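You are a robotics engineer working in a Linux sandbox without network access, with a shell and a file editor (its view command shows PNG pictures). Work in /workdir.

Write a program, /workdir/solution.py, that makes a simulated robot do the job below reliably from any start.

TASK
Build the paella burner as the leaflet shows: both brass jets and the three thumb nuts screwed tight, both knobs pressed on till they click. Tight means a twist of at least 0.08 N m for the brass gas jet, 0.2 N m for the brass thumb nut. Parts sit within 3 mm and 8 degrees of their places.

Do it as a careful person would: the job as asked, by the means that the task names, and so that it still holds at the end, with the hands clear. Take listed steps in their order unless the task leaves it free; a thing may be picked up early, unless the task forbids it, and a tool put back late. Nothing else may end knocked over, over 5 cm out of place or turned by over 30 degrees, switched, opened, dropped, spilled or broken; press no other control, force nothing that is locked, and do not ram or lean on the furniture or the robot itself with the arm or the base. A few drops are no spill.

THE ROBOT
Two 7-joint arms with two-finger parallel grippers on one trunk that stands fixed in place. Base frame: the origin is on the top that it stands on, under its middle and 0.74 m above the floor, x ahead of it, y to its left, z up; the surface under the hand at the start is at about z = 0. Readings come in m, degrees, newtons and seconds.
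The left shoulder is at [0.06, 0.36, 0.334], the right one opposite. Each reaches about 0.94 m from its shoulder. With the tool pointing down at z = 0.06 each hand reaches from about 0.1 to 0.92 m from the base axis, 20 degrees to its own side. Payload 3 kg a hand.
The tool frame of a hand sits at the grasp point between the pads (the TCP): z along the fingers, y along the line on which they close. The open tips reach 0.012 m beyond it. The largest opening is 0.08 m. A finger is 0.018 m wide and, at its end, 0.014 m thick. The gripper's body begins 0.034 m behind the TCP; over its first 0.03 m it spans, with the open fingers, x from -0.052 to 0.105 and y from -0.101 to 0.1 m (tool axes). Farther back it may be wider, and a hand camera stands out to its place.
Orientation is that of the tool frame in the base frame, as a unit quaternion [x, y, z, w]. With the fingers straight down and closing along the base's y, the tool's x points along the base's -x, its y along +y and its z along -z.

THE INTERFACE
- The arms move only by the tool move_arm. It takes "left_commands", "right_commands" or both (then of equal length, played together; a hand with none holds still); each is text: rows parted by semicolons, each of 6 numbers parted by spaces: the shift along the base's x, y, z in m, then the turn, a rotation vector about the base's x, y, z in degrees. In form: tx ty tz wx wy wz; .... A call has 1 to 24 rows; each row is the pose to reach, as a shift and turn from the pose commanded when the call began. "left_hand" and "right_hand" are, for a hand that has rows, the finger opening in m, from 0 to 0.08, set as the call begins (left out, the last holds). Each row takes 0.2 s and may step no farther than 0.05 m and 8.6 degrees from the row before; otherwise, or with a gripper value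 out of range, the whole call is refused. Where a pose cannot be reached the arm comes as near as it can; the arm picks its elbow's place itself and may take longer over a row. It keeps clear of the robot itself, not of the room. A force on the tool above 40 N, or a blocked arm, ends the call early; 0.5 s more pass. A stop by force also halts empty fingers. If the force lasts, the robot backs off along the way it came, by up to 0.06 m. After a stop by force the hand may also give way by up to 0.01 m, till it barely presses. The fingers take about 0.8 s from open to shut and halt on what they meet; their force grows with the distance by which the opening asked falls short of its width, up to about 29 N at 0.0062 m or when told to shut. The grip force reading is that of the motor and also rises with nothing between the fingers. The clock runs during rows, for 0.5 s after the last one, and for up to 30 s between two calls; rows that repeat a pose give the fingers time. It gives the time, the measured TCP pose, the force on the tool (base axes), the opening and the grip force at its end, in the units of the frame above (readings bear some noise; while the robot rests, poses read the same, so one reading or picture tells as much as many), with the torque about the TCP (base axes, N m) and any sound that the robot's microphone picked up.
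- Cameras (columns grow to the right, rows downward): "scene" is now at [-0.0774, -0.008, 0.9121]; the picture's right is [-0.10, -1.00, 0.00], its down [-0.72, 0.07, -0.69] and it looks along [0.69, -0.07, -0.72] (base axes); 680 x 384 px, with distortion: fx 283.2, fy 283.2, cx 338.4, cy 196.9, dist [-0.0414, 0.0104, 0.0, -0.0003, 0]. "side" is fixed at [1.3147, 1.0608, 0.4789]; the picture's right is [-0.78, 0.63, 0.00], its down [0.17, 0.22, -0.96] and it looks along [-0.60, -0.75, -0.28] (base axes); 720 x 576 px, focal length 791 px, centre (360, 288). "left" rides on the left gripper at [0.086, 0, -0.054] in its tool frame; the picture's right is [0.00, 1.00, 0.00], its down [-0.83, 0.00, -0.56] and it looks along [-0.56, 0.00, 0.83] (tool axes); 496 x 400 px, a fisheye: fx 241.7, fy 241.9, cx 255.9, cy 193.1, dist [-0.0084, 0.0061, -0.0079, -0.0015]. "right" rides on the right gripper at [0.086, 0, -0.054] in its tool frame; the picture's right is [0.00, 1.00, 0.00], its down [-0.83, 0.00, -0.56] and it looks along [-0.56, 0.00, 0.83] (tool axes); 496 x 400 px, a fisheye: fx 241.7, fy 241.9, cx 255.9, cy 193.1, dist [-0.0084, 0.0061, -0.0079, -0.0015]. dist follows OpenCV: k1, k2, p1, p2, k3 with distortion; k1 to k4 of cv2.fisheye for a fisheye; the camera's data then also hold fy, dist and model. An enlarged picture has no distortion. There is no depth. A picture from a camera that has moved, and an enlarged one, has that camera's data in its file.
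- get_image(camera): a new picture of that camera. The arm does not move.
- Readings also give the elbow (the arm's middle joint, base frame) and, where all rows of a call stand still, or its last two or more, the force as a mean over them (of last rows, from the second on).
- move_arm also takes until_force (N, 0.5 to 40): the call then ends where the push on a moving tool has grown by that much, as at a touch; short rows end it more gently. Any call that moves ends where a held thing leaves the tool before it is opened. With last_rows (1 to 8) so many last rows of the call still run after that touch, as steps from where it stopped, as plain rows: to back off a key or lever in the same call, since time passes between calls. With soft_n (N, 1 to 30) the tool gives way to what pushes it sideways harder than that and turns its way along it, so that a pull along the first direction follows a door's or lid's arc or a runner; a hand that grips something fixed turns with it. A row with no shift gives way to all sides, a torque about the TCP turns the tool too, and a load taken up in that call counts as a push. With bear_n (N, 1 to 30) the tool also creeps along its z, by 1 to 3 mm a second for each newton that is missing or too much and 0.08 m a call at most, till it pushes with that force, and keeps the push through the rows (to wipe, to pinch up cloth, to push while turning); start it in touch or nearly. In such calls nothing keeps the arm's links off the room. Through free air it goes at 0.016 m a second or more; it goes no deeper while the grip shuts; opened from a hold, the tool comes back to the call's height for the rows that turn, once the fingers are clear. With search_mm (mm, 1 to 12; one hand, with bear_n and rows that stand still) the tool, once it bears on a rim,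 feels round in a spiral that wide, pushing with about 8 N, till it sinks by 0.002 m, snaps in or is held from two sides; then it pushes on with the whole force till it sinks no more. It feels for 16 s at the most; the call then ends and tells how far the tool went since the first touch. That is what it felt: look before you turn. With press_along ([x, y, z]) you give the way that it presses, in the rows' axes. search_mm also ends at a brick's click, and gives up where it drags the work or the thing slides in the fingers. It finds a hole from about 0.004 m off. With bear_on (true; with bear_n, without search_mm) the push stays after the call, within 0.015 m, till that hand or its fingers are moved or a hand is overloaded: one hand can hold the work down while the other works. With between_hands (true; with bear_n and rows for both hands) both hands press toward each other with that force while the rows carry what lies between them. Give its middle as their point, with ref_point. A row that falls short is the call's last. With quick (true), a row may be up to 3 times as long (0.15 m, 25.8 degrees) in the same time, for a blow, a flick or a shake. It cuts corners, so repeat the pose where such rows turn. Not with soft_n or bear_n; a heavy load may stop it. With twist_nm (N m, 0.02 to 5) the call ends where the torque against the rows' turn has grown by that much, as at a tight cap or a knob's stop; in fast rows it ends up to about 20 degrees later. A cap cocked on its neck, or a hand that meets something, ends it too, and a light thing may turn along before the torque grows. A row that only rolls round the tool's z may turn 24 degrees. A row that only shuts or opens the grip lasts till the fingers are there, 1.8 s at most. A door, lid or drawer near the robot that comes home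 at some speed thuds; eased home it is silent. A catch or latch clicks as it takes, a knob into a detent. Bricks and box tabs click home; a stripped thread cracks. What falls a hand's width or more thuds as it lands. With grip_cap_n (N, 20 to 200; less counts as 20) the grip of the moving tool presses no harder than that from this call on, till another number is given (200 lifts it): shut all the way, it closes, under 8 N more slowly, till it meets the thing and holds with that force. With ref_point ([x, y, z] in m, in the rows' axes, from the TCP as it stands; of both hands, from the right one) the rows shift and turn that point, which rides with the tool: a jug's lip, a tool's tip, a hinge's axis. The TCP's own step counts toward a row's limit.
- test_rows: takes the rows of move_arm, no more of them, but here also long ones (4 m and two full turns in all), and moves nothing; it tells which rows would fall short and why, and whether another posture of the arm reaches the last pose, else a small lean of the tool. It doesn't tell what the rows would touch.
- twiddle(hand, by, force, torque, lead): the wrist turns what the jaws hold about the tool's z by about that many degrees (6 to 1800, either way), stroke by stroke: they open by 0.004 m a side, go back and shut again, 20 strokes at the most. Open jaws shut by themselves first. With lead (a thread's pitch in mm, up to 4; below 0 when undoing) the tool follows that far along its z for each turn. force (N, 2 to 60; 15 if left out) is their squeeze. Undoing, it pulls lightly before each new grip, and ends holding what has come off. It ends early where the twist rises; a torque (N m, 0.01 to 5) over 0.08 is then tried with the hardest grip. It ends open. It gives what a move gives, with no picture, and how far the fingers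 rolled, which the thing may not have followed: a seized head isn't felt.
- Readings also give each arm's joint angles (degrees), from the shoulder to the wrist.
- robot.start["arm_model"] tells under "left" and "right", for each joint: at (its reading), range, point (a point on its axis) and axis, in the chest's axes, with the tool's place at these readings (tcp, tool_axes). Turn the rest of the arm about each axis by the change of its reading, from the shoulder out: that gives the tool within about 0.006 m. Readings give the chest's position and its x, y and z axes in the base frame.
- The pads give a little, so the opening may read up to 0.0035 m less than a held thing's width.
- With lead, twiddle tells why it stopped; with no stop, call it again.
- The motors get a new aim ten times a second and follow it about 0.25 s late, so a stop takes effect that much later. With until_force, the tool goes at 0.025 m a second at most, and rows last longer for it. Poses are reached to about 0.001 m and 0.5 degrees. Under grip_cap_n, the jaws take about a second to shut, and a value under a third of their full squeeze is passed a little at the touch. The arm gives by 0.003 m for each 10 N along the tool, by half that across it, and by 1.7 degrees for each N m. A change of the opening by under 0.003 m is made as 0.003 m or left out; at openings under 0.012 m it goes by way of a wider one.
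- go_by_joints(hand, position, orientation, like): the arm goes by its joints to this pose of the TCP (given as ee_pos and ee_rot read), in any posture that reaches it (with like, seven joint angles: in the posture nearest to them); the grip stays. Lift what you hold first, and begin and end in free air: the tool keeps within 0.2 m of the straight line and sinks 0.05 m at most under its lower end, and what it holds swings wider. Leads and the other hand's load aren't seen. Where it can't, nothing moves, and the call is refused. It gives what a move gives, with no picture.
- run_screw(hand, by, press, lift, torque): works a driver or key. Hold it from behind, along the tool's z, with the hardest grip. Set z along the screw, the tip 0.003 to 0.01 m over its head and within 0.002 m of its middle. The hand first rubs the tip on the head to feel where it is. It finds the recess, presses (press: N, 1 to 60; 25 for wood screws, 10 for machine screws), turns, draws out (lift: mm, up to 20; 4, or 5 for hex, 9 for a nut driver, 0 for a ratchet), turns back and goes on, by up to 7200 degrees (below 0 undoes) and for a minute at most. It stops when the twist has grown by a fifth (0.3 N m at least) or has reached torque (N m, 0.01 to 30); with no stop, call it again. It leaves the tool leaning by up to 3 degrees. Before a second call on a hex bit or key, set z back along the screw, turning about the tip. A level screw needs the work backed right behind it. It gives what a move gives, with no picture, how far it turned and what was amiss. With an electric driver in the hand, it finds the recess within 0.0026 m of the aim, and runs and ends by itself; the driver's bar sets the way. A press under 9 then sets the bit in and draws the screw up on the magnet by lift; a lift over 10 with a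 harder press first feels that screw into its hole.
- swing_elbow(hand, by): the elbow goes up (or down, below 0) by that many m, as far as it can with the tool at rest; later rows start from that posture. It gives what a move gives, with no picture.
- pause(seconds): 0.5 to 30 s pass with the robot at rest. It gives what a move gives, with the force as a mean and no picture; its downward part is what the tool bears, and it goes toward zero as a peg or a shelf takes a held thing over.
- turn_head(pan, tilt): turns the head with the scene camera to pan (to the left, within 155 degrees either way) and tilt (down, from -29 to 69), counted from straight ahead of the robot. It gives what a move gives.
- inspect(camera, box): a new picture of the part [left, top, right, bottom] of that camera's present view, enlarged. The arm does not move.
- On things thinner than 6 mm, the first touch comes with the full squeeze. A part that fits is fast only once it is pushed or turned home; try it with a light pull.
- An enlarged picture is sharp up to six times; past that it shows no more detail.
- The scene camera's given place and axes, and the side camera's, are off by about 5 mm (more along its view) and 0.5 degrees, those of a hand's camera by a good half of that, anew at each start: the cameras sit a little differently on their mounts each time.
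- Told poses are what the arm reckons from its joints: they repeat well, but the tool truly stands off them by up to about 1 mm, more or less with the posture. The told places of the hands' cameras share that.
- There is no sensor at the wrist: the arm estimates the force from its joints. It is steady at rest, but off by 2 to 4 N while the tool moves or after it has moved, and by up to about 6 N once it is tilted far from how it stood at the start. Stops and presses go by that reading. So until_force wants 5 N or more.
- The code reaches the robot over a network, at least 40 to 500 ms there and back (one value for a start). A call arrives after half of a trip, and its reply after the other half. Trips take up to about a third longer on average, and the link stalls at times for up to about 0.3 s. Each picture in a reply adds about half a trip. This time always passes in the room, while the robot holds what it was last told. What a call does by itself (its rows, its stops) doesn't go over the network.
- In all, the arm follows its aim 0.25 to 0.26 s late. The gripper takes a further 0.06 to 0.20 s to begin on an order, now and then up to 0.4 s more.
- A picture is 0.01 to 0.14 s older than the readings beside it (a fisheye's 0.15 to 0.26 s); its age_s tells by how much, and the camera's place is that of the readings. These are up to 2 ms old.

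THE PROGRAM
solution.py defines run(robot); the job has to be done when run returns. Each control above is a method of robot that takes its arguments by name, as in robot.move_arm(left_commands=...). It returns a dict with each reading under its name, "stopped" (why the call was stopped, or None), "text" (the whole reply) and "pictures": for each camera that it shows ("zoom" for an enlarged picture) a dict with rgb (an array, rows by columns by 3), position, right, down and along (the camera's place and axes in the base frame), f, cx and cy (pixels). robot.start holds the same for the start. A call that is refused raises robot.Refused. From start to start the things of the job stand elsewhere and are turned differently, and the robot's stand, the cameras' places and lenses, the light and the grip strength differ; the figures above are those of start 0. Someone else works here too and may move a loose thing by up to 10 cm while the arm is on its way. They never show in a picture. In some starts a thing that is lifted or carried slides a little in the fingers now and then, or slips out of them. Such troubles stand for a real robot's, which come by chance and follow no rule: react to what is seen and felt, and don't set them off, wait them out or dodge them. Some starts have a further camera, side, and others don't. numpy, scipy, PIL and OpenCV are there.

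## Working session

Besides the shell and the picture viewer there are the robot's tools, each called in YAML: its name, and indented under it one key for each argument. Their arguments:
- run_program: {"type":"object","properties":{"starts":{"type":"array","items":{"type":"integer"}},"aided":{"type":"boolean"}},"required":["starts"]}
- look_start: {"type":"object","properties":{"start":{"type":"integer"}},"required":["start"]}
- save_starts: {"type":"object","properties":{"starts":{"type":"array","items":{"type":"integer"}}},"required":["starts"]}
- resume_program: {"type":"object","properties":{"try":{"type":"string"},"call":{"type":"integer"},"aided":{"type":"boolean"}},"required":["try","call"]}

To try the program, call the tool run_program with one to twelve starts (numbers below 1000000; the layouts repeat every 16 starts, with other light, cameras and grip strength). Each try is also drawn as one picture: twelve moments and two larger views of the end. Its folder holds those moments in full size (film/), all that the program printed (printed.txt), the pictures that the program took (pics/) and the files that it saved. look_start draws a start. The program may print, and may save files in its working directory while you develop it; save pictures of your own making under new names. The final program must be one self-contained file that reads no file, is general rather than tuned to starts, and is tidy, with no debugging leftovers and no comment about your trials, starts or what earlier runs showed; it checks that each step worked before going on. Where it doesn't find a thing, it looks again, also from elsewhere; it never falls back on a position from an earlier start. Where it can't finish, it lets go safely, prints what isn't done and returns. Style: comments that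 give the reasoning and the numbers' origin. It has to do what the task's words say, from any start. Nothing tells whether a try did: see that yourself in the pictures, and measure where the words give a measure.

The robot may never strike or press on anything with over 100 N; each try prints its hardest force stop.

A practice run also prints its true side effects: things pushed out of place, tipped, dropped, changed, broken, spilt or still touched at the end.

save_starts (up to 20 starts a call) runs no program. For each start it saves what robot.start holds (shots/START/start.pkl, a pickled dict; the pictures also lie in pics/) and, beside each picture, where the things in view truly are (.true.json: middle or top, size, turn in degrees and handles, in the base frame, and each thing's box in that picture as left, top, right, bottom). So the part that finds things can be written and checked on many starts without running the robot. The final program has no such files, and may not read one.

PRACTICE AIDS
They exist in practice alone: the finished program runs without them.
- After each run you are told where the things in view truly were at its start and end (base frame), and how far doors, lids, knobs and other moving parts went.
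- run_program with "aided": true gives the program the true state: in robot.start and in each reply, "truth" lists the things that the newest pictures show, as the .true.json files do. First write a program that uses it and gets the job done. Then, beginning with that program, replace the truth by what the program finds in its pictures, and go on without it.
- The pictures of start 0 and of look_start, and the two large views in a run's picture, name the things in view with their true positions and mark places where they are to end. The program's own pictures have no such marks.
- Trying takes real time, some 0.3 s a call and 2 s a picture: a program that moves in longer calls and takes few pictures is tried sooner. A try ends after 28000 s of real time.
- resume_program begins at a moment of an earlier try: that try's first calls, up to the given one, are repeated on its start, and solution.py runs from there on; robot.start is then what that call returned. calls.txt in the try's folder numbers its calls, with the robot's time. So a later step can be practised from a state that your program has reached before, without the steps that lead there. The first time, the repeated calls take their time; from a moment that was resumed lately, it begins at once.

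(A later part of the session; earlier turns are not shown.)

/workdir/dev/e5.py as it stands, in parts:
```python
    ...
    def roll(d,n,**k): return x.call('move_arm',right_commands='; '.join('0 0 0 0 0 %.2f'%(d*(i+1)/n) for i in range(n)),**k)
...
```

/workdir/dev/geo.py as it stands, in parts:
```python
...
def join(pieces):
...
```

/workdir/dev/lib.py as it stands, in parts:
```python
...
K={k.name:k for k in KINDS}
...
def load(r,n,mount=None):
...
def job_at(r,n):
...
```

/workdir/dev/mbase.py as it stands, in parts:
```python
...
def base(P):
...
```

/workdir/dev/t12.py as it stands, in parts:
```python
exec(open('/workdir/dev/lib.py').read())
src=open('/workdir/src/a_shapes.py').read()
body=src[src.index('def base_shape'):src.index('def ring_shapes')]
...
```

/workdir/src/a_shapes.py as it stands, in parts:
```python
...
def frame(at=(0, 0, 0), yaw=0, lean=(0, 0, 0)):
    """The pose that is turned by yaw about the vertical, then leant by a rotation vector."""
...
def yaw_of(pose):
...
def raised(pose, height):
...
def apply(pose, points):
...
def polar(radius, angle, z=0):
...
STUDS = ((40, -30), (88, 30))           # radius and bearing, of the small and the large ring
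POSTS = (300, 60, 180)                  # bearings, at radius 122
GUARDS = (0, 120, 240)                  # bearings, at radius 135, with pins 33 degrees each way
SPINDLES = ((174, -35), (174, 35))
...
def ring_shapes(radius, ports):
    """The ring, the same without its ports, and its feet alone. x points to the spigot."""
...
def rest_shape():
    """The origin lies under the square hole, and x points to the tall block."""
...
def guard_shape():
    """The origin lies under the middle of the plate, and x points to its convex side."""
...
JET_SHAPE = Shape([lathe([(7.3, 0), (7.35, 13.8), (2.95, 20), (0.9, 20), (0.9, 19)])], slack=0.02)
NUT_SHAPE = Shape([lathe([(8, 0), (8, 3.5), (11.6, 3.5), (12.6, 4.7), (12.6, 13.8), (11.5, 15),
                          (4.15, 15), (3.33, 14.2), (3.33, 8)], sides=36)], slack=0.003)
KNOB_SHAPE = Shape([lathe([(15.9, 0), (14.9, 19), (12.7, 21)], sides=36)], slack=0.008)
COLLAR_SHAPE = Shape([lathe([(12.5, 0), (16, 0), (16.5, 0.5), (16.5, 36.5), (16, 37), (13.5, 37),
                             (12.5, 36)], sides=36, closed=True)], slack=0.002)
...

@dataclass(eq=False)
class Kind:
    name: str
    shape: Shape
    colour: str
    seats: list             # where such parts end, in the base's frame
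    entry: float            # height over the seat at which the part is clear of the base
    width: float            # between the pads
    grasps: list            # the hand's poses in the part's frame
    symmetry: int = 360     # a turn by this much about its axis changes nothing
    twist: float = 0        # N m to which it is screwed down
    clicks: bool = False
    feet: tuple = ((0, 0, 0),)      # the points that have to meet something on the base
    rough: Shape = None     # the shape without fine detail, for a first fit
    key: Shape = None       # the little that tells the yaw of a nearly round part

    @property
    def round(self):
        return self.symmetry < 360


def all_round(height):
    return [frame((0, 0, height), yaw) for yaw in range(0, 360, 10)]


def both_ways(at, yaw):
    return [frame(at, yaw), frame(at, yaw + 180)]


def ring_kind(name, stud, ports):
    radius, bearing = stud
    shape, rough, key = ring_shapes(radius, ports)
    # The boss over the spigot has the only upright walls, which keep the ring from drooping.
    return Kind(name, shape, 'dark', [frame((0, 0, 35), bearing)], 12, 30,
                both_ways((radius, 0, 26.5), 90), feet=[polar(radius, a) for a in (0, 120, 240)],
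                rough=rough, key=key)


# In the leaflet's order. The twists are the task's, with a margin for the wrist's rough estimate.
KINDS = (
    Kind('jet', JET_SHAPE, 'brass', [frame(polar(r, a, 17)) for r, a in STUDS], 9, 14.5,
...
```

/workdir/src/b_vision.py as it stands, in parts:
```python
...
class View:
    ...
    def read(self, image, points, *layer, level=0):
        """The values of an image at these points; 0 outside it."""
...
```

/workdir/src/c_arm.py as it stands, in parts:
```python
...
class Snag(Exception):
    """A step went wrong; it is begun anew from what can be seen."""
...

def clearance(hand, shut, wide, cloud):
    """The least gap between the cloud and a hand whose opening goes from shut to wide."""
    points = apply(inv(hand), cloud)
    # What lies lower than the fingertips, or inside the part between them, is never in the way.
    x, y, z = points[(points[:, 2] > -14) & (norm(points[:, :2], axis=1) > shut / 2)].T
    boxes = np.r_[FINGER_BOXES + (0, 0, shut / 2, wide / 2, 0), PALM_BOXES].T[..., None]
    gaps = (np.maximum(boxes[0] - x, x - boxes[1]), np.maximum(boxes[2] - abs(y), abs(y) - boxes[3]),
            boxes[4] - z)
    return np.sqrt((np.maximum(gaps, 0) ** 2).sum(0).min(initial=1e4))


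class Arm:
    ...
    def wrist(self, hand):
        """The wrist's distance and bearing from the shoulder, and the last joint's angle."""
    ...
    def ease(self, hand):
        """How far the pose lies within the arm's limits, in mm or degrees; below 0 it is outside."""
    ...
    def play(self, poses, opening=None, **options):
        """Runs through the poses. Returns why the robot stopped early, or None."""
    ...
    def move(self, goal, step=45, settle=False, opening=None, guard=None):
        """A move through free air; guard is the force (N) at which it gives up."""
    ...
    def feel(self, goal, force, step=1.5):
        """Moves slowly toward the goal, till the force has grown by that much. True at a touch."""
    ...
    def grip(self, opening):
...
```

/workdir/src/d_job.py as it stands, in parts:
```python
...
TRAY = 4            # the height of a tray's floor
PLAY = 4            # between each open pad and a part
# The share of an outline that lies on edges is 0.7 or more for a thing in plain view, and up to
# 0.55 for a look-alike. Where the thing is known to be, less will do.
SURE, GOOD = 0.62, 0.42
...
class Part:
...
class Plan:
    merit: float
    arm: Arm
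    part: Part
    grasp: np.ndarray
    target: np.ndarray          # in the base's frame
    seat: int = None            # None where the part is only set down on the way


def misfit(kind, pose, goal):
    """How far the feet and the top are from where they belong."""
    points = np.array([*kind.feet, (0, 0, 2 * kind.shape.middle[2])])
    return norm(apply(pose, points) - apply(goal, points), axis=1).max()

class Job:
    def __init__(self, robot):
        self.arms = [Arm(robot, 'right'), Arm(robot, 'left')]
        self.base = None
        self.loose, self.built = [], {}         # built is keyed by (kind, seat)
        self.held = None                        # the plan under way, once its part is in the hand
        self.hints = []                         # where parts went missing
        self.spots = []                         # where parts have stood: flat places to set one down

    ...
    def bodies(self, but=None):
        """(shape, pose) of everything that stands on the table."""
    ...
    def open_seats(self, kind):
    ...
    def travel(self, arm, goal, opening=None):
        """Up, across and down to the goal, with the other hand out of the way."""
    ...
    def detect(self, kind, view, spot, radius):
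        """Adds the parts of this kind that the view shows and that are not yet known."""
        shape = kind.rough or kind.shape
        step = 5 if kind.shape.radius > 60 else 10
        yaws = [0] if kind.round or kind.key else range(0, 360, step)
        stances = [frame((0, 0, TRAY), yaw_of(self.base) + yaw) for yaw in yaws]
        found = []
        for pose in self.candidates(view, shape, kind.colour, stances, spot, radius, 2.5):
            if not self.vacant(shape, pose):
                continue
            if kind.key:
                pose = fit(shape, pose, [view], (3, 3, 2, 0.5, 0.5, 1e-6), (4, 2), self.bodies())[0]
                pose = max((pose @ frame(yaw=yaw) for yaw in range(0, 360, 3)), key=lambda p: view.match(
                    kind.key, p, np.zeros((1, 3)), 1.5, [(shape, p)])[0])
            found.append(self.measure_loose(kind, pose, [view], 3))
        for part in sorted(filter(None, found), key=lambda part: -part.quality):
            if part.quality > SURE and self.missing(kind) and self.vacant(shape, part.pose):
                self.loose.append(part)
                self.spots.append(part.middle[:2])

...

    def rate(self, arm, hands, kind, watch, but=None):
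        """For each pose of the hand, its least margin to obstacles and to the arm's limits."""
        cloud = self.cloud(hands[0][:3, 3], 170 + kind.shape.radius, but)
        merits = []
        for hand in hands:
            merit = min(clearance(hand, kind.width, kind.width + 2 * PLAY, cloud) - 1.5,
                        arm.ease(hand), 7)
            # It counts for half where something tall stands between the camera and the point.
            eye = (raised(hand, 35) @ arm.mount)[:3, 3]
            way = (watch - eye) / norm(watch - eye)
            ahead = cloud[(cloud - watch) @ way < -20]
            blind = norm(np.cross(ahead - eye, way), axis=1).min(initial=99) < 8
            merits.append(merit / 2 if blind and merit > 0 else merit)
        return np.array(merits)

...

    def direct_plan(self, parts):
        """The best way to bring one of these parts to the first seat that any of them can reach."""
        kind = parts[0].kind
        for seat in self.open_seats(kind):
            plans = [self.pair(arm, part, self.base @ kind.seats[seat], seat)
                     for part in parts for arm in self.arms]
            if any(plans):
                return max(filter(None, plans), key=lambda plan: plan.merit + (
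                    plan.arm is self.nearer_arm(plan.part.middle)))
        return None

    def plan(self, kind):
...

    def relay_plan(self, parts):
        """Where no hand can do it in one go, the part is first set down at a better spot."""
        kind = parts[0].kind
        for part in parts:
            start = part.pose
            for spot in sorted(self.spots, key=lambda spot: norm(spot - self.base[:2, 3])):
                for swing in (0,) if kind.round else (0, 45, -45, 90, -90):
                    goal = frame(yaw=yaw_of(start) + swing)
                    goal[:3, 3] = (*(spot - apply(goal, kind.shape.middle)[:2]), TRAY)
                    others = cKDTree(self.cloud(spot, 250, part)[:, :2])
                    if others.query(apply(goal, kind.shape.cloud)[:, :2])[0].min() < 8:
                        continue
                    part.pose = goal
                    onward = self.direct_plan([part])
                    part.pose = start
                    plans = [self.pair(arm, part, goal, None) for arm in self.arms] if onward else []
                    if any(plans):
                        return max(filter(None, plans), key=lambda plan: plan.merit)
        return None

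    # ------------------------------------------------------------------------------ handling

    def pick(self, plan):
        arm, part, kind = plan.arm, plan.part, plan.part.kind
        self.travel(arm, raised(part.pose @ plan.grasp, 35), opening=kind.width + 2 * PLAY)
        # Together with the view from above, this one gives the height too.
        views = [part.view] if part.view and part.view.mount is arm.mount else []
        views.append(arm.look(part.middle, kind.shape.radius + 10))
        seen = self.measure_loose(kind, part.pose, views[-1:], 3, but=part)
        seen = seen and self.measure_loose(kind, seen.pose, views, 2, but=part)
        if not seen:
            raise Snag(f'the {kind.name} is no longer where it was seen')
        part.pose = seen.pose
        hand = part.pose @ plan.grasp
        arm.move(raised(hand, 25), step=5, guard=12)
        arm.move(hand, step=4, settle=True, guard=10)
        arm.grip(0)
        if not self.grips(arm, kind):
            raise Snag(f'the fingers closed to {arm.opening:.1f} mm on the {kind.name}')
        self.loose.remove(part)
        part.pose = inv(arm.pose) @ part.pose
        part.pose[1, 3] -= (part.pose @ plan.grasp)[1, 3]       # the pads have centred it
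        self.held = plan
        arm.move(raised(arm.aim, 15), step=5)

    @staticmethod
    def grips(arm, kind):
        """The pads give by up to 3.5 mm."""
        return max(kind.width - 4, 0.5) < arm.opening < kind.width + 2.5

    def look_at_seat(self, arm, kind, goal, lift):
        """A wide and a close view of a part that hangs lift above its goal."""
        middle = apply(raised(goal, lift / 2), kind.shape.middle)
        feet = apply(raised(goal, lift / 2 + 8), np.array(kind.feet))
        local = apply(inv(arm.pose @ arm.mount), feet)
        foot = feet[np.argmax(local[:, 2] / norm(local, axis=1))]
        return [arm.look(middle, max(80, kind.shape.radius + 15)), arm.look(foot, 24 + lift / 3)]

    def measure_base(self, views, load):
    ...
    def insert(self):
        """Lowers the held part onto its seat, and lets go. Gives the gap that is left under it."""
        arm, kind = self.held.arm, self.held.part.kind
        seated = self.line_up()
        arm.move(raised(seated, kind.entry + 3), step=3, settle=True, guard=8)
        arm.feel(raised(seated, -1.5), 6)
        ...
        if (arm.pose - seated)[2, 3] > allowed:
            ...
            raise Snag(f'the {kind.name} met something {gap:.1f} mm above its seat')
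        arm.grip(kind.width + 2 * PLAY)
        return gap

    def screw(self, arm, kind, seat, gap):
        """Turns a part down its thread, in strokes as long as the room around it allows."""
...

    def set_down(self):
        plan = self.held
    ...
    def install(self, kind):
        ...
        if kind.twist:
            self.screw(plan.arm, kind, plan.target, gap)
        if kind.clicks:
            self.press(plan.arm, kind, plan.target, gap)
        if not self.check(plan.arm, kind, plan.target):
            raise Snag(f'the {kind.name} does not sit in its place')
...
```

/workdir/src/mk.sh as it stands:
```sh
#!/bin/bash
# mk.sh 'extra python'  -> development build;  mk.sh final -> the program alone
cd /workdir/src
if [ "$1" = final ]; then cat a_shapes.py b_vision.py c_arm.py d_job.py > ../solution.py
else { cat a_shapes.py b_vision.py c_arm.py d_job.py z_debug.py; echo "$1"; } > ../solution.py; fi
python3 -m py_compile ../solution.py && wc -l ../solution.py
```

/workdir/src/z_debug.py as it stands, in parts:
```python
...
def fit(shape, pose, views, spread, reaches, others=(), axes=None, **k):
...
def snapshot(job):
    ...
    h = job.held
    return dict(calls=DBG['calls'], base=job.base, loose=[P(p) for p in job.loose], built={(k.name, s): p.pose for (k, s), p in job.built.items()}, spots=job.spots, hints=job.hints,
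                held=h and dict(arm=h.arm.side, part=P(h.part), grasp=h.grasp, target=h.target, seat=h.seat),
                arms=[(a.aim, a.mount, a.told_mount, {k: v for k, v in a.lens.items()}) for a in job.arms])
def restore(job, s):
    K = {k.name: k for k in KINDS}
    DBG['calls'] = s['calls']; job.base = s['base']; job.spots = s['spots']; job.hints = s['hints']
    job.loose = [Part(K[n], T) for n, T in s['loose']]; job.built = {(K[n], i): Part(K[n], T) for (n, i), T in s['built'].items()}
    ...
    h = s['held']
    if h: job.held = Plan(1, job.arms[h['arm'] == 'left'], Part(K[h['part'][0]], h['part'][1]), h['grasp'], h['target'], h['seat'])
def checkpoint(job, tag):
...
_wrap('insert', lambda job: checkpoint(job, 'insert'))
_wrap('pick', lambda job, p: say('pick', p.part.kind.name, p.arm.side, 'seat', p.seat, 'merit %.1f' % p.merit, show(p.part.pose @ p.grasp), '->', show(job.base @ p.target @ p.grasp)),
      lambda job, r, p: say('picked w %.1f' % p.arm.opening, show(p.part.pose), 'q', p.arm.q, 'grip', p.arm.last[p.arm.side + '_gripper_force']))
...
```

resume_program:
  try: "017_start1"
  call: 308

```text
start 1: the program ran to its end; ended at 795 s after 46 calls; force stops 0; side effects: none; picture: runs/018_start1/film.png
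truly, at the start (base frame, m): paella burner base middle [0.525, -0.075, 0.045], turned 90.0 degrees; air collar middle [0.657, -0.36, 0.022], turned 90.0 degrees; small burner ring middle [0.506, -0.386, 0.019], turned -30.0 degrees; air collar middle [0.657, -0.295, 0.022], turned 90.0 degrees; large burner ring middle [0.506, -0.384, 0.019], turned 30.0 degrees; iron pan rest middle [0.599, 0.178, 0.022], turned 90.0 degrees; wind guard middle [0.541, 0.199, 0.039], turned 90.0 degrees; iron pan rest middle [0.599, 0.3, 0.022], turned 90.0 degrees; wind guard middle [0.486, 0.199, 0.039], turned 90.0 degrees; iron pan rest middle [0.659, 0.178, 0.022], turned 90.0 degrees; wind guard middle [0.431, 0.199, 0.039], turned 90.0 degrees; brass gas jet middle [0.657, -0.475, 0.014], turned 90.0 degrees; red gas knob middle [0.659, 0.267, 0.015], turned 90.0 degrees; brass gas jet middle [0.657, -0.42, 0.014], turned 90.0 degrees; red gas knob middle [0.659, 0.329, 0.015], turned 90.0 degrees; brass thumb nut middle [0.545, 0.329, 0.012], turned 90.0 degrees
truly, at the end (base frame, m): paella burner base middle [0.525, -0.075, 0.045], turned 90.0 degrees; air collar middle [0.533, -0.095, 0.028], turned -179.0 degrees; small burner ring middle [0.501, -0.077, 0.05], turned -30.0 degrees; air collar middle [0.574, -0.031, 0.028], turned 180.0 degrees; large burner ring middle [0.501, -0.073, 0.05], turned 30.0 degrees; iron pan rest middle [0.599, 0.178, 0.022], turned 90.0 degrees; wind guard middle [0.541, 0.199, 0.039], turned 90.0 degrees; iron pan rest middle [0.544, 0.005, 0.083], turned 60.0 degrees; wind guard middle [0.486, 0.199, 0.039], turned 90.0 degrees; iron pan rest middle [0.544, -0.156, 0.083], turned -60.0 degrees; wind guard middle [0.431, 0.199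, 0.039], turned 90.0 degrees; red gas knob middle [0.659, 0.267, 0.015], turned 90.0 degrees; brass gas jet middle [0.574, -0.031, 0.027], turned -150.0 degrees; red gas knob middle [0.659, 0.329, 0.015], turned 90.0 degrees; brass thumb nut middle [0.545, 0.329, 0.012], turned 90.0 degrees; brass thumb nut middle [0.488, 0.329, 0.012], turned 90.0 degrees
 30.30 132.10) yaw -120.10 lean (0.20 0.11) w 23.8 F [-0.4, 0.1, -2.7] T [-0.16, 0.01, -0.06] []
[345 781s] move_arm left {'until_force': 12} (560.00 30.30 113.70) yaw -120.10 lean (-0.06 0.10) w 23.8 F [-0.5, -0.2, -3.3] T [0.07, 0.01, 0.2] []
[347 781s]   fit#34 measure_held/line_up/insert pan rest [346, 347] (0.45 -0.31 -14.81) yaw 0.18 lean (-0.10 -0.40) q 0.85
[347 781s]   fit#35 measure_base/line_up/insert base [346, 347] (496.86 -74.53 0.25) yaw -0.19 lean (0.04 -0.01) q 0.81
[348 784s] move_arm left {'until_force': 8} (558.70 31.10 107.00) yaw -120.10 lean (0.07 -0.36) w 23.8 F [0.1, 0.0, -2.8] T [-0.04, 0.03, -0.05] []
[349 789s] move_arm left {'until_force': 6} (558.40 31.20 81.20) yaw -120.10 lean (0.07 -0.36) w 23.8 F [-1.8, -0.7, 0.3] T [0.14, -0.21, 0.05] ["stopped in row 19 (left hand): the force on the tool changed by as much as was asked; the commanded pose now lies on the row's line, as far along as the tool got"]
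gap 1.057032084336683 [-0.21  0.18]
[350 791s] move_arm left {'left_hand': 0.0315} (558.40 31.20 81.10) yaw -120.10 lean (0.07 -0.36) w 31.7 F [-1.7, -0.7, 0.3] T [0.08, -0.19, 0.05] []
[351 792s] move_arm left {'left_hand': 0.0315} (558.40 31.20 81.10) yaw -120.10 lean (0.07 -0.36) w 31.7 F [-1.6, -0.6, 0.2] T [0.07, -0.19, 0.05] []
[352 794s] move_arm left {} (558.60 31.00 116.40) yaw -120.10 lean (0.07 -0.36) w 31.7 F [-2.1, -0.3, -2.9] T [0.0, -0.22, -0.04] []
[354 794s]   fit#36 measure_base/check/install base [353, 354] (496.89 -74.46 0.44) yaw -0.17 lean (0.05 -0.01) q 0.81
[354 794s]   fit#37 check/install/build pan rest [353, 354] (558.18 31.16 67.01) yaw -120.36 lean (-0.75 0.85) q 0.86
check pan rest 1.700433694348434 0.8603066439522998
[354 794s] == checkpoint pan rest
Traceback (most recent call last):
  File "solution.py", line 1258, in run
    try: _run(robot)
         ~~~~^^^^^^^
  File "solution.py", line 1170, in run
    job.build()
    ~~~~~~~~~^^
  File "solution.py", line 1164, in build
    self.install(kind)
    ~~~~~~~~~~~~^^^^^^
  File "solution.py", line 1234, in g
    r = f(self, *a, **k)
  File "solution.py", line 1149, in install
    self.set_down() if self.held else self.fetch(kind)
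                                      ~~~~~~~~~~^^^^^^
  File "solution.py", line 1141, in fetch
    plan = self.plan(kind)
  File "solution.py", line 951, in plan
    raise Snag(f'no hand can get a {kind.name} to its place')
<run_path>.Snag: no hand can get a pan rest to its place
[354 794s] real time 100 cpu 5 views 12
```

```bash
cd /workdir/runs/018*; cut -c1-230 printed.txt | sed 's/move_arm //' | grep -v '^\[[0-9]* [0-9]*s\] \(left\|right\) {\(\x27\(left\|right\)_hand[^}]*\)\?} .*\[\]$' | grep -v measure_loose | head -90
```

```text
[308 0s] == checkpoint pan rest
[311 711s] left {'left_hand': 0.08} (659.20 177.40 189.50) yaw -16.80 lean (-0.11 0.02) w 79.9 F [0.5, 0.2, -1.6] T [-0.2, 0.08, 0.13] []
[312 711s] pick pan rest left seat 0 merit 6.1 (658.73 206.75 18.62) yaw -90.42 lean (0.09 0.11) -> (558.13 -180.76 79.32) yaw 119.44 lean (0.02 -0.01)
[313 715s] left {'left_hand': 0.0315} (658.80 206.80 130.00) yaw -90.49 lean (0.24 0.08) w 31.3 F [0.0, -0.4, -1.2] T [-0.03, -0.09, -0.11] []
[314 719s] left {'until_force': 12} (658.90 207.20 53.40) yaw -90.40 lean (0.24 0.24) w 31.3 F [-0.4, -0.4, 0.0] T [-0.02, -0.05, -0.07] []
[316 721s] left {'until_force': 12} (658.20 206.90 45.50) yaw -90.40 lean (0.73 0.08) w 31.3 F [-0.7, -0.5, -1.2] T [0.0, -0.21, -0.1] []
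[317 724s] left {'until_force': 10} (658.20 207.30 19.80) yaw -90.40 lean (0.73 0.24) w 31.3 F [-0.4, -0.3, -0.6] T [0.14, -0.06, 0.07] []
[318 725s] left {'left_hand': 0.0} (658.20 207.40 19.80) yaw -90.40 lean (0.73 0.24) w 23.8 F [-0.5, -0.1, -0.6] T [0.09, -0.07, 0.07] []
[319 727s] picked w 23.8 (-0.05 0.07 -14.44) yaw 0.03 lean (0.28 -0.27) q [-28.4, 52.6, 45.3, 106.5, -53.7, 45.6, -43.6] grip 32.4
[319 727s] == checkpoint insert
[322 735s] left {'until_force': 12} (558.40 -181.10 113.40) yaw 119.49 lean (-0.17 -0.30) w 23.8 F [-1.3, 0.2, -3.0] T [-0.23, -0.01, 0.14] []
[324 735s]   fit#12 measure_held/line_up/insert pan rest [323, 324] (-0.57 -0.32 -14.63) yaw -0.34 lean (-0.01 2.28) q 0.92
[324 735s]   fit#13 measure_base/line_up/insert base [323, 324] (498.43 -74.98 0.34) yaw -0.24 lean (-0.04 0.04) q 0.8
[325 738s] left {'until_force': 8} (558.70 -181.20 106.80) yaw 120.00 lean (2.08 1.31) w 23.8 F [0.1, -0.3, -3.1] T [-0.05, -0.04, -0.06] []
[326 744s] left {'until_force': 6} (559.30 -181.20 80.80) yaw 120.00 lean (2.08 1.31) w 23.8 F [0.1, 1.0, -0.8] T [-0.26, -0.06, 0.01] ["stopped in row 19 (left hand): the force on the tool changed by as much as was asked
gap 0.7884949396142389 [ 0.54 -0.18]
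[327 745s] left {'left_hand': 0.0315} (559.30 -181.20 80.70) yaw 120.00 lean (2.08 1.31) w 31.7 F [0.3, 0.3, -1.3] T [-0.19, -0.04, 0.01] []
[328 746s] left {'left_hand': 0.0315} (559.30 -181.30 80.70) yaw 120.00 lean (2.08 1.31) w 31.7 F [0.4, 0.4, -1.3] T [-0.19, -0.04, 0.01] []
[331 748s]   fit#14 measure_base/check/install base [330, 331] (498.49 -74.92 0.15) yaw -0.21 lean (-0.00 0.04) q 0.76
[331 748s]   fit#15 check/install/build pan rest [330, 331] (559.46 -180.99 66.72) yaw 119.99 lean (1.33 0.53) q 0.88
check pan rest 1.9872130657969276 0.8837606837606837
[331 748s] == checkpoint pan rest
[333 756s] left {'left_hand': 0.08} (588.70 171.60 174.30) yaw -68.49 lean (0.51 0.34) w 79.9 F [0.2, -1.7, -2.0] T [0.18, -0.05, -0.08] []
[334 759s] left {'left_hand': 0.08} (599.40 300.60 189.70) yaw -6.65 lean (0.01 0.23) w 79.9 F [-0.6, -1.6, -1.1] T [0.16, -0.18, 0.06] []
[335 759s] pick pan rest left seat 1 merit 4.1 (599.23 328.82 18.70) yaw -90.30 lean (0.35 0.31) -> (559.94 30.51 79.60) yaw -120.21 lean (-0.00 0.04)
[336 763s] left {'left_hand': 0.0315} (599.70 329.50 130.60) yaw -90.65 lean (0.41 0.40) w 31.1 F [-0.8, -0.4, -1.6] T [-0.19, -0.18, 0.14] []
[337 767s] left {'until_force': 12} (599.70 329.50 53.90) yaw -90.49 lean (0.41 0.40) w 31.1 F [-0.9, 0.3, 0.5] T [-0.13, -0.25, -0.1] []
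[339 769s] left {'until_force': 12} (598.30 329.70 44.50) yaw -90.40 lean (0.40 -0.08) w 31.1 F [0.4, -0.2, -1.2] T [-0.02, 0.04, 0.1] []
[340 772s] left {'until_force': 10} (598.80 329.70 20.00) yaw -90.40 lean (0.40 -0.08) w 31.1 F [0.1, -1.5, -0.2] T [0.15, 0.0, 0.05] []
[341 773s] left {'left_hand': 0.0} (598.80 329.60 20.00) yaw -90.40 lean (0.40 -0.08) w 23.8 F [0.0, -1.6, -0.3] T [0.21, 0.01, 0.06] []
[342 775s] picked w 23.8 (0.03 -0.01 -14.44) yaw 0.03 lean (-0.05 -0.01) q [-44.0, 42.5, 43.7, 123.6, -54.5, 35.7, -50.7] grip 32.3
[342 775s] == checkpoint insert
[345 781s] left {'until_force': 12} (560.00 30.30 113.70) yaw -120.10 lean (-0.06 0.10) w 23.8 F [-0.5, -0.2, -3.3] T [0.07, 0.01, 0.2] []
[347 781s]   fit#34 measure_held/line_up/insert pan rest [346, 347] (0.45 -0.31 -14.81) yaw 0.18 lean (-0.10 -0.40) q 0.85
[347 781s]   fit#35 measure_base/line_up/insert base [346, 347] (496.86 -74.53 0.25) yaw -0.19 lean (0.04 -0.01) q 0.81
[348 784s] left {'until_force': 8} (558.70 31.10 107.00) yaw -120.10 lean (0.07 -0.36) w 23.8 F [0.1, 0.0, -2.8] T [-0.04, 0.03, -0.05] []
[349 789s] left {'until_force': 6} (558.40 31.20 81.20) yaw -120.10 lean (0.07 -0.36) w 23.8 F [-1.8, -0.7, 0.3] T [0.14, -0.21, 0.05] ["stopped in row 19 (left hand): the force on the tool changed by as much as was asked
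gap 1.057032084336683 [-0.21  0.18]
[350 791s] left {'left_hand': 0.0315} (558.40 31.20 81.10) yaw -120.10 lean (0.07 -0.36) w 31.7 F [-1.7, -0.7, 0.3] T [0.08, -0.19, 0.05] []
[351 792s] left {'left_hand': 0.0315} (558.40 31.20 81.10) yaw -120.10 lean (0.07 -0.36) w 31.7 F [-1.6, -0.6, 0.2] T [0.07, -0.19, 0.05] []
[354 794s]   fit#36 measure_base/check/install base [353, 354] (496.89 -74.46 0.44) yaw -0.17 lean (0.05 -0.01) q 0.81
[354 794s]   fit#37 check/install/build pan rest [353, 354] (558.18 31.16 67.01) yaw -120.36 lean (-0.75 0.85) q 0.86
check pan rest 1.700433694348434 0.8603066439522998
[354 794s] == checkpoint pan rest
Traceback (most recent call last):
  File "solution.py", line 1258, in run
    try: _run(robot)
         ~~~~^^^^^^^
  File "solution.py", line 1170, in run
    job.build()
    ~~~~~~~~~^^
  File "solution.py", line 1164, in build
    self.install(kind)
    ~~~~~~~~~~~~^^^^^^
  File "solution.py", line 1234, in g
    r = f(self, *a, **k)
  File "solution.py", line 1149, in install
    self.set_down() if self.held else self.fetch(kind)
                                      ~~~~~~~~~~^^^^^^
  File "solution.py", line 1141, in fetch
    plan = self.plan(kind)
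  File "solution.py", line 951, in plan
    raise Snag(f'no hand can get a {kind.name} to its place')
<run_path>.Snag: no hand can get a pan rest to its place
[354 794s] real time 100 cpu 5 views 12
grep: warning: stray \ before x
```

```bash
cd /workdir/src; python3 - <<'EOF'
s=open('a_shapes.py').read()
i=s.index('@dataclass(eq=False)\nclass Kind')
s=s[:i]+'''@dataclass(eq=False)
class Grasp:
    pose: np.ndarray        # of the hand, in the part's frame
    width: float            # between the pads
    firm: bool = True       # good for fitting the part, not just for moving it aside

    @property
    def wide(self):
        return self.width + 8


@dataclass(eq=False)
class Kind:
    name: str
    shape: Shape
    colour: str
    seats: list             # where such parts end, in the base's frame
    entry: float            # height over the seat at which the part is clear of the base
    grasps: list
    symmetry: int = 360     # a turn by this much about its axis changes nothing
    twist: float = 0        # N m to which it is screwed down
    clicks: bool = False
    feet: tuple = ((0, 0, 0),)      # the points that have to meet something on the base
    rough: Shape = None     # the shape without fine detail, for a first fit
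    key: Shape = None       # the little that tells the yaw of a nearly round part

    @property
    def round(self):
        return self.symmetry < 360


def all_round(height, width):
    return [Grasp(frame((0, 0, height), yaw), width) for yaw in range(0, 360, 10)]


def both_ways(at, yaw, width, firm=True):
    return [Grasp(frame(at, yaw + half), width, firm) for half in (0, 180)]


def ring_kind(name, stud, ports):
    radius, bearing = stud
    shape, rough, key = ring_shapes(radius, ports)
    # The boss over the spigot has the only upright walls, which keep the ring from drooping.
    return Kind(name, shape, 'dark', [frame((0, 0, 35), bearing)], 12,
                both_ways((radius, 0, 26.5), 90, 30),
                feet=[polar(radius, a) for a in (0, 120, 240)], rough=rough, key=key)


# In the leaflet's order. The twists are the task's, with a margin for the wrist's rough estimate.
KINDS = (
    Kind('jet', JET_SHAPE, 'brass', [frame(polar(r, a, 17)) for r, a in STUDS], 9,
         all_round(16, 14.5), symmetry=10, twist=0.12),
    Kind('air collar', COLLAR_SHAPE, 'steel', [frame(polar(r, a, 10)) for r, a in STUDS], 27,
         all_round(34, 33), symmetry=90),
    ring_kind('small ring', STUDS[0], 28),
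    ring_kind('large ring', STUDS[1], 61),
    # Held by its head, with the block away from the camera, a rest hides neither hole nor post.
    # Held by the block's top it could pivot, but there the palm clears a guard that stands near.
    Kind('pan rest', rest_shape(), 'dark', [frame(polar(122, a, 66), a + 180) for a in POSTS], 23,
         [Grasp(frame((0, 0, 14.5)), 23.5)] + both_ways((52, 0, 38.5), 0, 12, firm=False)),
    Kind('thumb nut', NUT_SHAPE, 'brass', [frame(polar(122, a, 77.5)) for a in POSTS], 12,
         all_round(16.5, 25.5), symmetry=10, twist=0.25),
    Kind('wind guard', guard_shape(), 'steel', [frame(polar(135, a, 10), a) for a in GUARDS], 20,
         [grasp for a in (0, -5, 5) for grasp in both_ways(polar(135, a, 64) - (135, 0, 0), a + 90, 3)],
         feet=[polar(135, a) - (135, 0, 0) for a in (-33, 33)]),
    Kind('knob', KNOB_SHAPE, 'red', [frame((*spot, 37)) for spot in SPINDLES], 12,
         all_round(18, 30.5), symmetry=30, clicks=True),
)
'''
open('a_shapes.py','w').write(s)

s=open('c_arm.py').read()
s=s.replace('''def clearance(hand, shut, wide, cloud):
    """The least gap between the cloud and a hand whose opening goes from shut to wide."""
''','''def clearance(hand, grasp, cloud):
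    """The least gap between the cloud and a hand that opens and shuts for this grasp."""
    shut, wide = grasp.width, grasp.wide
''')
open('c_arm.py','w').write(s)

s=open('d_job.py').read()
s=s.replace("PLAY = 4            # between each open pad and a part\n","")
s=s.replace("    grasp: np.ndarray\n","    grasp: Grasp\n")
old=s[s.index("    def rate("):s.index("    def direct_plan(")]
new='''    def rate(self, arm, part, pose):
        """For each grasp on the part at this pose, the hand's least margin to things and limits."""
        kind = part.kind
        watch = apply(pose, kind.shape.middle)
        cloud = self.cloud(watch, 130 + kind.shape.radius, part)
        merits = []
        for grasp in kind.grasps:
            hand = pose @ grasp.pose
            merit = min(clearance(hand, grasp, cloud) - 1, arm.ease(hand), 7)
            # It counts for half where something tall stands between the camera and the part.
            eye = (raised(hand, 35) @ arm.mount)[:3, 3]
            way = (watch - eye) / norm(watch - eye)
            ahead = cloud[(cloud - watch) @ way < -20]
            blind = norm(np.cross(ahead - eye, way), axis=1).min(initial=99) < 8
            merits.append(merit * (1 - abs(arm.wrist(hand)[2]) / 2000) / (2 if blind else 1))
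        return np.array(merits)

    def pair(self, arm, part, goal, seat):
        """The best way for the arm to take the part to the goal, a pose on the table."""
        kind = part.kind
        taking = self.rate(arm, part, part.pose)
        if seat is not None:
            taking *= [grasp.firm for grasp in kind.grasps]
        if taking.max() <= 0:
            return None
        placing = self.rate(arm, part, goal)
        if kind.twist and seat is not None:
            # The hand needs room to turn it by 60 degrees from there.
            placing = np.min([np.roll(placing, k) for k in range(7)], axis=0)
        i, j = np.indices((len(taking), len(placing)))
        same = 10 * (i - j) % kind.symmetry == 0 if kind.round else i == j
        merits = same * (np.minimum(taking[i], placing[j]) > 0) * (
            np.minimum(taking[i], placing[j]) + (taking[i] + placing[j]) / 20)
        if not kind.round:
            merits *= 1 - i // 2 / 20           # the first pair of grasps is the best balanced
        i, j = np.unravel_index(merits.argmax(), merits.shape)
        target = inv(self.base) @ goal @ kind.grasps[j].pose @ inv(kind.grasps[i].pose)
        return Plan(merits[i, j], arm, part, kind.grasps[i], target, seat) if merits[i, j] > 0 else None

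'''
s=s.replace(old,new)
old=s[s.index("    def relay_plan("):s.index("    # ------------------------------------------------------------------------------ handling")]
new='''    def berths(self, part):
        """Free poses for the part, where one at least as large has stood: the tray is flat there."""
        kind = part.kind
        for other, pose in sorted(self.spots, key=lambda spot: norm(spot[1][:3, 3] - self.base[:3, 3])):
            middle = apply(pose, other.shape.middle)[:2]
            roomy = other.key and other.shape.radius > kind.shape.radius
            if not (roomy or kind.round or other is kind):
                continue
            for swing in range(0, 360, 45 if roomy and not kind.round else 360):
                goal = frame(yaw=yaw_of(pose) + swing)
                goal[:3, 3] = (*(middle - apply(goal, kind.shape.middle)[:2]), TRAY)
                around = cKDTree(self.cloud(middle, 400, part)[:, :2])
                if around.query(apply(goal, kind.shape.cloud)[:, :2])[0].min() > 8:
                    yield goal

    def relay_plan(self, parts):
        """Where no hand can do it in one go, the part is first set down at a better spot."""
        for part in parts:
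            start = part.pose
            for goal in self.berths(part):
                part.pose = goal
                onward = self.direct_plan([part])
                part.pose = start
                plans = [self.pair(arm, part, goal, None) for arm in self.arms] if onward else []
                if any(plans):
                    return max(filter(None, plans), key=lambda plan: plan.merit)
        return None

'''
s=s.replace(old,new)
s=s.replace("self.spots.append(part.middle[:2])","self.spots.append((kind, part.pose))")
s=s.replace("# where parts have stood: flat places to set one down","# (kind, pose) of each part as it was found")
s=s.replace("self.travel(arm, raised(part.pose @ plan.grasp, 35), opening=kind.width + 2 * PLAY)","self.travel(arm, raised(part.pose @ plan.grasp.pose, 35), opening=plan.grasp.wide)")
s=s.replace("hand = part.pose @ plan.grasp\n","hand = part.pose @ plan.grasp.pose\n")
s=s.replace("(part.pose @ plan.grasp)[1, 3]  ","(part.pose @ plan.grasp.pose)[1, 3]")
s=s.replace('''        if not self.grips(arm, kind):
            raise Snag(f'the fingers closed''','''        if not plan.gripped:
            raise Snag(f'the fingers closed''')
s=s.replace('''    @staticmethod
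    def grips(arm, kind):
        """The pads give by up to 3.5 mm."""
        return max(kind.width - 4, 0.5) < arm.opening < kind.width + 2.5

''','')
s=s.replace('''    seat: int = None            # None where the part is only set down on the way
''','''    seat: int = None            # None where the part is only set down on the way

    @property
    def gripped(self):
        """Whether the shut fingers stand as far apart as they should; the pads give by 3.5 mm."""
        return max(self.grasp.width - 4, 0.5) < self.arm.opening < self.grasp.width + 2.5
''')
s=s.replace('''            if not self.grips(arm, kind):
                raise Snag(f'the {kind.name} has left''','''            if not plan.gripped:
                raise Snag(f'the {kind.name} has left''')
s=s.replace('''        arm.grip(kind.width + 2 * PLAY)
        return gap
''','''        arm.grip(self.held.grasp.wide)
        return gap
''')
old=s[s.index("    def screw("):s.index("    def set_down(")]
new='''    def screw(self, plan, gap):
        """Turns a part down its thread, in strokes as long as the room around it allows."""
        arm, kind = plan.arm, plan.part.kind
        middle = (self.base @ plan.target @ plan.grasp.pose)[:3, 3]
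        cloud = self.cloud(middle, 150)

        def free(yaw):
            hand = frame(middle, yaw)
            return arm.ease(hand) > 0 and clearance(hand, plan.grasp, cloud) > 1.5

        first = last = yaw_of(arm.aim)
        while first - last < 150 and free(last - 5) and free(last - 10):
            last -= 5
        while first - last < 150 and free(first + 5) and free(first + 10):
            first += 5
        print('sector', first, last)
        lead = (first - last) / 360                 # a stroke's way down a thread of 1 mm pitch
        for height in np.arange(gap, -3, -lead):
            start = frame(middle + (0, 0, max(height, 0)), first)
            arm.move(start)
            # The wrist's estimate drifts by itself, so only two stops in a row count.
            if height < -0.2 and all(self.resists(plan) for _ in range(2)):
                return
            arm.grip(0)
            if not plan.gripped:
                raise Snag(f'the {kind.name} has come off its thread')
            arm.move(frame(start[:3, 3] - (0, 0, lead + 0.3), last))
            arm.grip(plan.grasp.wide)
        raise Snag(f'the {kind.name} does not get tight')

    @staticmethod
    def resists(plan):
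        """Whether the twist rises to the part's own within a few degrees, from a fresh grip."""
        arm = plan.arm
        arm.grip(0)
        rows = [arm.aim @ frame(yaw=-angle) for angle in (3, 6, 9)]
        stopped = arm.play(rows, twist_nm=plan.part.kind.twist)
        arm.grip(plan.grasp.wide)
        return 'torque' in (stopped or '')

    def press(self, plan, gap):
        """Presses a knob home with the shut fingertips."""
        arm = plan.arm
        top = apply(self.base @ plan.target, 2 * plan.part.kind.shape.middle)
        hand = frame(top + (0, 0, 12), yaw_of(arm.aim))
        arm.move(raised(hand, gap + 6), step=10)
        arm.grip(0)
        arm.feel(raised(hand, -14), 32, step=1)

    def check(self, plan):
        """Draws the hand back and measures the part that it left there."""
        arm, kind, goal = plan.arm, plan.part.kind, plan.target
        arm.move(raised(arm.aim, 35), step=10, settle=True)
        views = self.look_at_seat(arm, kind, self.base @ goal, 0)
        self.measure_base(views, (kind.shape, self.base @ goal))
        pose, quality = fit(kind.shape, self.base @ goal, views,
                            (1, 1, 3, 2, 2, 1e-6 if kind.round else 2), (3, 2, 1.2, 0.8, 0.6), self.bodies())
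        error = misfit(kind, pose, self.base @ goal)
        print('check', kind.name, error, quality)
        return (quality or 0) > GOOD and error < 2

'''
s=s.replace(old,new)
s=s.replace('''        arm.grip(kind.width + 2 * PLAY)
        part.pose, part.view''','''        arm.grip(plan.grasp.wide)
        part.pose, part.view''')
s=s.replace("arm, part, kind = plan.arm, plan.part, plan.part.kind\n        down =","arm, part = plan.arm, plan.part\n        down =")
s=s.replace("self.screw(plan.arm, kind, plan.target, gap)","self.screw(plan, gap)").replace("self.press(plan.arm, kind, plan.target, gap)","self.press(plan, gap)").replace("self.check(plan.arm, kind, plan.target)","self.check(plan)")
open('d_job.py','w').write(s)

s=open('z_debug.py').read()
s=s.replace("spots=job.spots,","spots=[(k.name, T) for k, T in job.spots],").replace("grasp=h.grasp,","grasp=h.part.kind.grasps.index(h.grasp),")
s=s.replace("job.spots = s['spots'];","job.spots = [(K[n], T) for n, T in (s['spots'] if isinstance(s['spots'][0], tuple) else pickle.load(open('/workdir/runs/011_start1/c0026.pkl', 'rb'))['loose'])];")
s=s.replace("h['part'][1]), h['grasp'],","h['part'][1]), K[h['part'][0]].grasps[h['grasp']],")
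s=s.replace("p.part.pose @ p.grasp)","p.part.pose @ p.grasp.pose)").replace("p.target @ p.grasp)","p.target @ p.grasp.pose)")
open('z_debug.py','w').write(s)
s=open('../dev/lib.py').read()
s=s.replace("job.spots = s['spots'];","job.spots = [(K[n],T) for n,T in s['spots']] if isinstance(s['spots'][0],tuple) else [];")
open('../dev/lib.py','w').write(s)
EOF
grep -n "PLAY\|kind.width\|grips" *.py
cat > /workdir/dev/t15.py <<'EOF'
exec(open('/workdir/dev/lib.py').read())
# dry run of the planner on the saved layouts
ref=job_at('011',26)
def truth(s):
    out={}
    for f in glob.glob('/workdir/shots/%d/pics/*.true.json'%s):
        d=json.load(open(f)); d=d if isinstance(d,list) else d.get('things',d)
        for t in d: out.setdefault(t['name'],[]).append((np.array(t['centre'])*1000,t['yaw']))
    return out
t1=truth(1)
def anchor(t,name,key): return min(t[name],key=key)
for s in map(int,sys.argv[1:]):
    t=truth(s); job=job_at('011',26)
    c,y=t['paella burner base'][0]; job.base=frame((*(c[:2]-polar(27,y-90)[:2]),0),y-90)
    dr=t['large burner ring'][0][0]-t1['large burner ring'][0][0]
    dl=anchor(t,'wind guard',lambda e:e[0][0])[0]-anchor(t1,'wind guard',lambda e:e[0][0])[0]
    for p in job.loose:
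        p.pose=frame((*(dl if p.pose[1,3]>0 else dr)[:2],0))@p.pose
    job.spots=[(p.kind,p.pose) for p in job.loose]
    line=[]; t0=time.time()
    try:
        for kind in KINDS:
            while job.open_seats(kind):
                p=job.plan(kind)
                line.append('%s%s:%s%.1f'%(kind.name.split()[-1][:4],'>' if p.seat is None else p.seat,p.arm.side[0].upper(),p.merit))
                if p.seat is None: p.part.pose=job.base@p.target
                else: job.loose.remove(p.part); job.built[kind,p.seat]=Part(kind,p.target)
    except Snag as e: line.append(str(e))
    print(s,job.base[:2,3].round(),'L',dl[:2].round(),'R',dr[:2].round(),'%.0fs'%(time.time()-t0),'\n   ',' '.join(line),flush=True)
EOF
python3 /workdir/dev/t15.py 0 1 2 3 4 5 6 7 8 9 10 11 12 13 14 15
```

```text
0 [509.  34.] L [-24. 110.] R [  0. 100.] 2s 
    jet0:R4.3 jet1:R1.0 coll0:R7.6 coll1:R7.6 ring0:R4.5 ring0:R5.3 rest0:L5.3 rest1:L4.3 rest>:L2.6 rest2:L7.4 nut0:L7.5 nut1:L7.2 nut2:L6.3 guar0:L7.3 guar1:L7.3 guar2:L7.4 knob0:L7.6 knob1:L7.7
1 [498. -75.] L [0. 0.] R [0. 0.] 2s 
    jet0:R6.0 jet1:R1.0 coll0:R7.6 coll1:R7.6 ring0:R4.5 ring0:R5.2 rest0:L7.0 rest1:L4.3 rest>:R2.5 rest2:R7.4 nut0:L7.6 nut1:L7.3 nut2:L6.3 guar0:L6.9 guar1:L7.3 guar2:L7.4 knob0:L5.0 knob1:L7.6
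2 [534.  27.] L [-2. 98.] R [  0. 100.] 1s 
    jet0:R4.3 jet1:R1.0 coll0:R7.6 coll1:R7.6 ring0:R4.5 ring0:R5.3 rest0:L4.4 rest1:L4.3 rest>:L2.6 rest2:L7.4 nut0:L7.5 nut1:L7.2 nut2:L6.3 guar0:L7.3 guar1:L7.3 guar2:L7.4 knob0:L7.6 knob1:L7.7
3 [521. -74.] L [-2. -2.] R [0. 0.] 2s 
    jet0:R7.1 jet1:R1.0 coll0:R7.6 coll1:R7.6 ring0:R4.5 ring0:R5.2 rest0:L7.0 rest1:L4.3 rest>:L2.6 rest2:L7.4 nut0:L7.6 nut1:L7.3 nut2:L6.3 guar0:L6.9 guar1:L7.3 guar2:L7.4 knob1:L7.6 knob>:L7.7 knob0:R7.7
4 [508. -70.] L [-27.   2.] R [0. 0.] 2s 
    jet0:R6.1 jet1:R1.0 coll0:R7.6 coll1:R7.6 ring0:R4.5 ring0:R5.2 rest0:L7.0 rest1:L4.3 rest>:L2.6 rest2:L7.4 nut0:L7.6 nut1:L7.3 nut2:L6.3 guar0:L6.9 guar1:L7.3 guar2:L7.4 knob0:L3.3 knob1:L7.7
5 [515. -76.] L [-9.  8.] R [0. 0.] 2s 
    jet0:R7.3 jet1:R1.0 coll0:R7.6 coll1:R7.6 ring0:R4.5 ring0:R5.3 rest0:L7.0 rest1:L4.3 rest>:R2.5 rest2:R7.4 nut0:L7.6 nut1:L7.3 nut2:L6.3 guar0:L7.3 guar1:L7.3 guar2:L7.4 knob0:L1.4 knob1:L7.6
6 [513. -77.] L [6. 5.] R [0. 0.] 1s 
    jet0:R7.3 jet1:R1.0 coll0:R7.6 coll1:R7.6 ring0:R4.5 ring0:R5.2 rest0:L7.0 rest1:L4.3 rest>:R2.5 rest2:R7.4 nut0:L7.6 nut1:L7.3 nut2:L6.3 guar0:L7.3 guar1:L7.3 guar2:L7.4 knob0:L1.4 knob1:L7.6
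7 [491.  35.] L [  0. 105.] R [  0. 100.] 2s 
    jet0:R4.3 jet1:R1.0 coll0:R7.6 coll1:R7.6 ring0:R4.5 ring0:R5.3 rest0:L6.2 rest1:L4.3 rest>:L2.3 rest2:R1.8 nut0:L7.5 nut1:L7.2 nut2:L6.3 guar0:L7.3 guar1:L7.3 guar2:L7.4 knob0:L7.6 knob1:L7.7
8 [532. -84.] L [-18.   1.] R [0. 0.] 2s 
    jet0:R7.3 jet1:R1.0 coll0:R7.6 coll1:R7.6 ring0:R4.5 ring0:R5.3 rest0:L6.2 rest1:L4.3 rest>:R2.5 rest2:R7.4 nut0:L6.7 nut1:L7.3 nut2:L6.3 guar0:L6.9 guar1:L7.3 guar2:L7.4 knob1:L7.6 knob>:L7.7 knob0:R7.7
9 [513. -76.] L [-2. 11.] R [0. 0.] 2s 
    jet0:R7.3 jet1:R1.0 coll0:R7.6 coll1:R7.6 ring0:R4.5 ring0:R5.2 rest0:L7.0 rest1:L4.3 rest>:R2.5 rest2:R7.4 nut0:L7.6 nut1:L7.2 nut2:L6.3 guar0:L7.3 guar1:L7.3 guar2:L7.4 knob0:L1.0 knob1:L7.6
10 [516. -78.] L [ 0. -1.] R [0. 1.] 2s 
    jet0:R6.2 jet1:R1.0 coll0:R7.6 coll1:R7.6 ring0:R4.5 ring0:R5.2 rest0:L7.0 rest1:L4.3 rest>:R2.5 rest2:R7.4 nut0:L7.6 nut1:L7.3 nut2:L6.3 guar0:L6.9 guar1:L7.3 guar2:L7.4 knob1:L7.6 knob>:L7.7 knob0:R7.7
11 [498. -75.] L [-20.   3.] R [0. 0.] 2s 
    jet0:R6.0 jet1:R1.0 coll0:R7.6 coll1:R7.6 ring0:R4.5 ring0:R5.2 rest0:L7.0 rest1:L4.3 rest>:R2.5 rest2:R7.4 nut0:L7.6 nut1:L7.3 nut2:L6.3 guar0:L6.9 guar1:L7.3 guar2:L7.4 knob0:L5.0 knob1:L7.6
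12 [ 507. -129.] L [  0. -42.] R [  0. -49.] 2s 
    jet0:R7.3 jet1:R1.0 coll0:R7.6 coll1:R7.6 ring0:R4.5 ring0:R5.3 rest0:L1.0 rest1:L4.3 rest>:R2.5 rest2:R7.4 nut0:R7.3 nut1:L7.3 nut2:L6.3 guar0:L6.4 guar1:L7.3 guar2:L7.5 knob1:L6.5 knob>:L7.7 knob0:R7.7
13 [494.  25.] L [-2. 98.] R [  0. 100.] 2s 
    jet0:R4.3 jet1:R1.0 coll0:R7.6 coll1:R7.6 ring0:R4.5 ring0:R5.3 rest0:L5.1 rest1:L4.3 rest>:L2.3 rest2:R4.5 nut0:L7.5 nut1:L7.2 nut2:L6.3 guar0:L7.3 guar1:L7.3 guar2:L7.4 knob0:L7.6 knob1:L7.7
14 [502. -78.] L [-19.   9.] R [0. 0.] 1s 
    jet0:R7.3 jet1:R1.0 coll0:R7.6 coll1:R7.6 ring0:R4.5 ring0:R5.2 rest0:L7.0 rest1:L4.3 rest>:R2.5 rest2:R7.4 nut0:L7.6 nut1:L7.3 nut2:L6.3 guar0:L7.0 guar1:L7.3 guar2:L7.4 knob0:L4.3 knob1:L7.6
15 [527. -78.] L [-10.  14.] R [0. 1.] 2s 
    jet0:R6.7 jet1:R1.0 coll0:R7.6 coll1:R7.6 ring0:R4.5 ring0:R5.2 rest0:L7.0 rest1:L4.3 rest>:R2.5 rest2:R7.4 nut0:L7.6 nut1:L7.2 nut2:L6.3 guar0:L7.3 guar1:L7.3 guar2:L7.4 knob1:L7.6 knob>:L7.7 knob0:R7.7
```

```bash
cd /workdir/src; cat > /workdir/dev/log.sh <<'EOF'
#!/bin/bash
# log.sh RUN [lines]: the printed log without plain moves
f=$(ls -d /workdir/runs/$1* | head -1)/printed.txt
sed 's/move_arm //; s/; the commanded pose[^]]*//' $f | grep -Ev '^\[[0-9]+ [0-9]+s\] (left|right) \{.*\[\]$' | grep -v 'measure_loose/pick' | cut -c1-${W:-190}
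EOF
chmod +x /workdir/dev/log.sh; ./mk.sh "DBG['all']=1; RESUME='/workdir/runs/018_start1/c0354.pkl'"
```

```text
1289 ../solution.py
```

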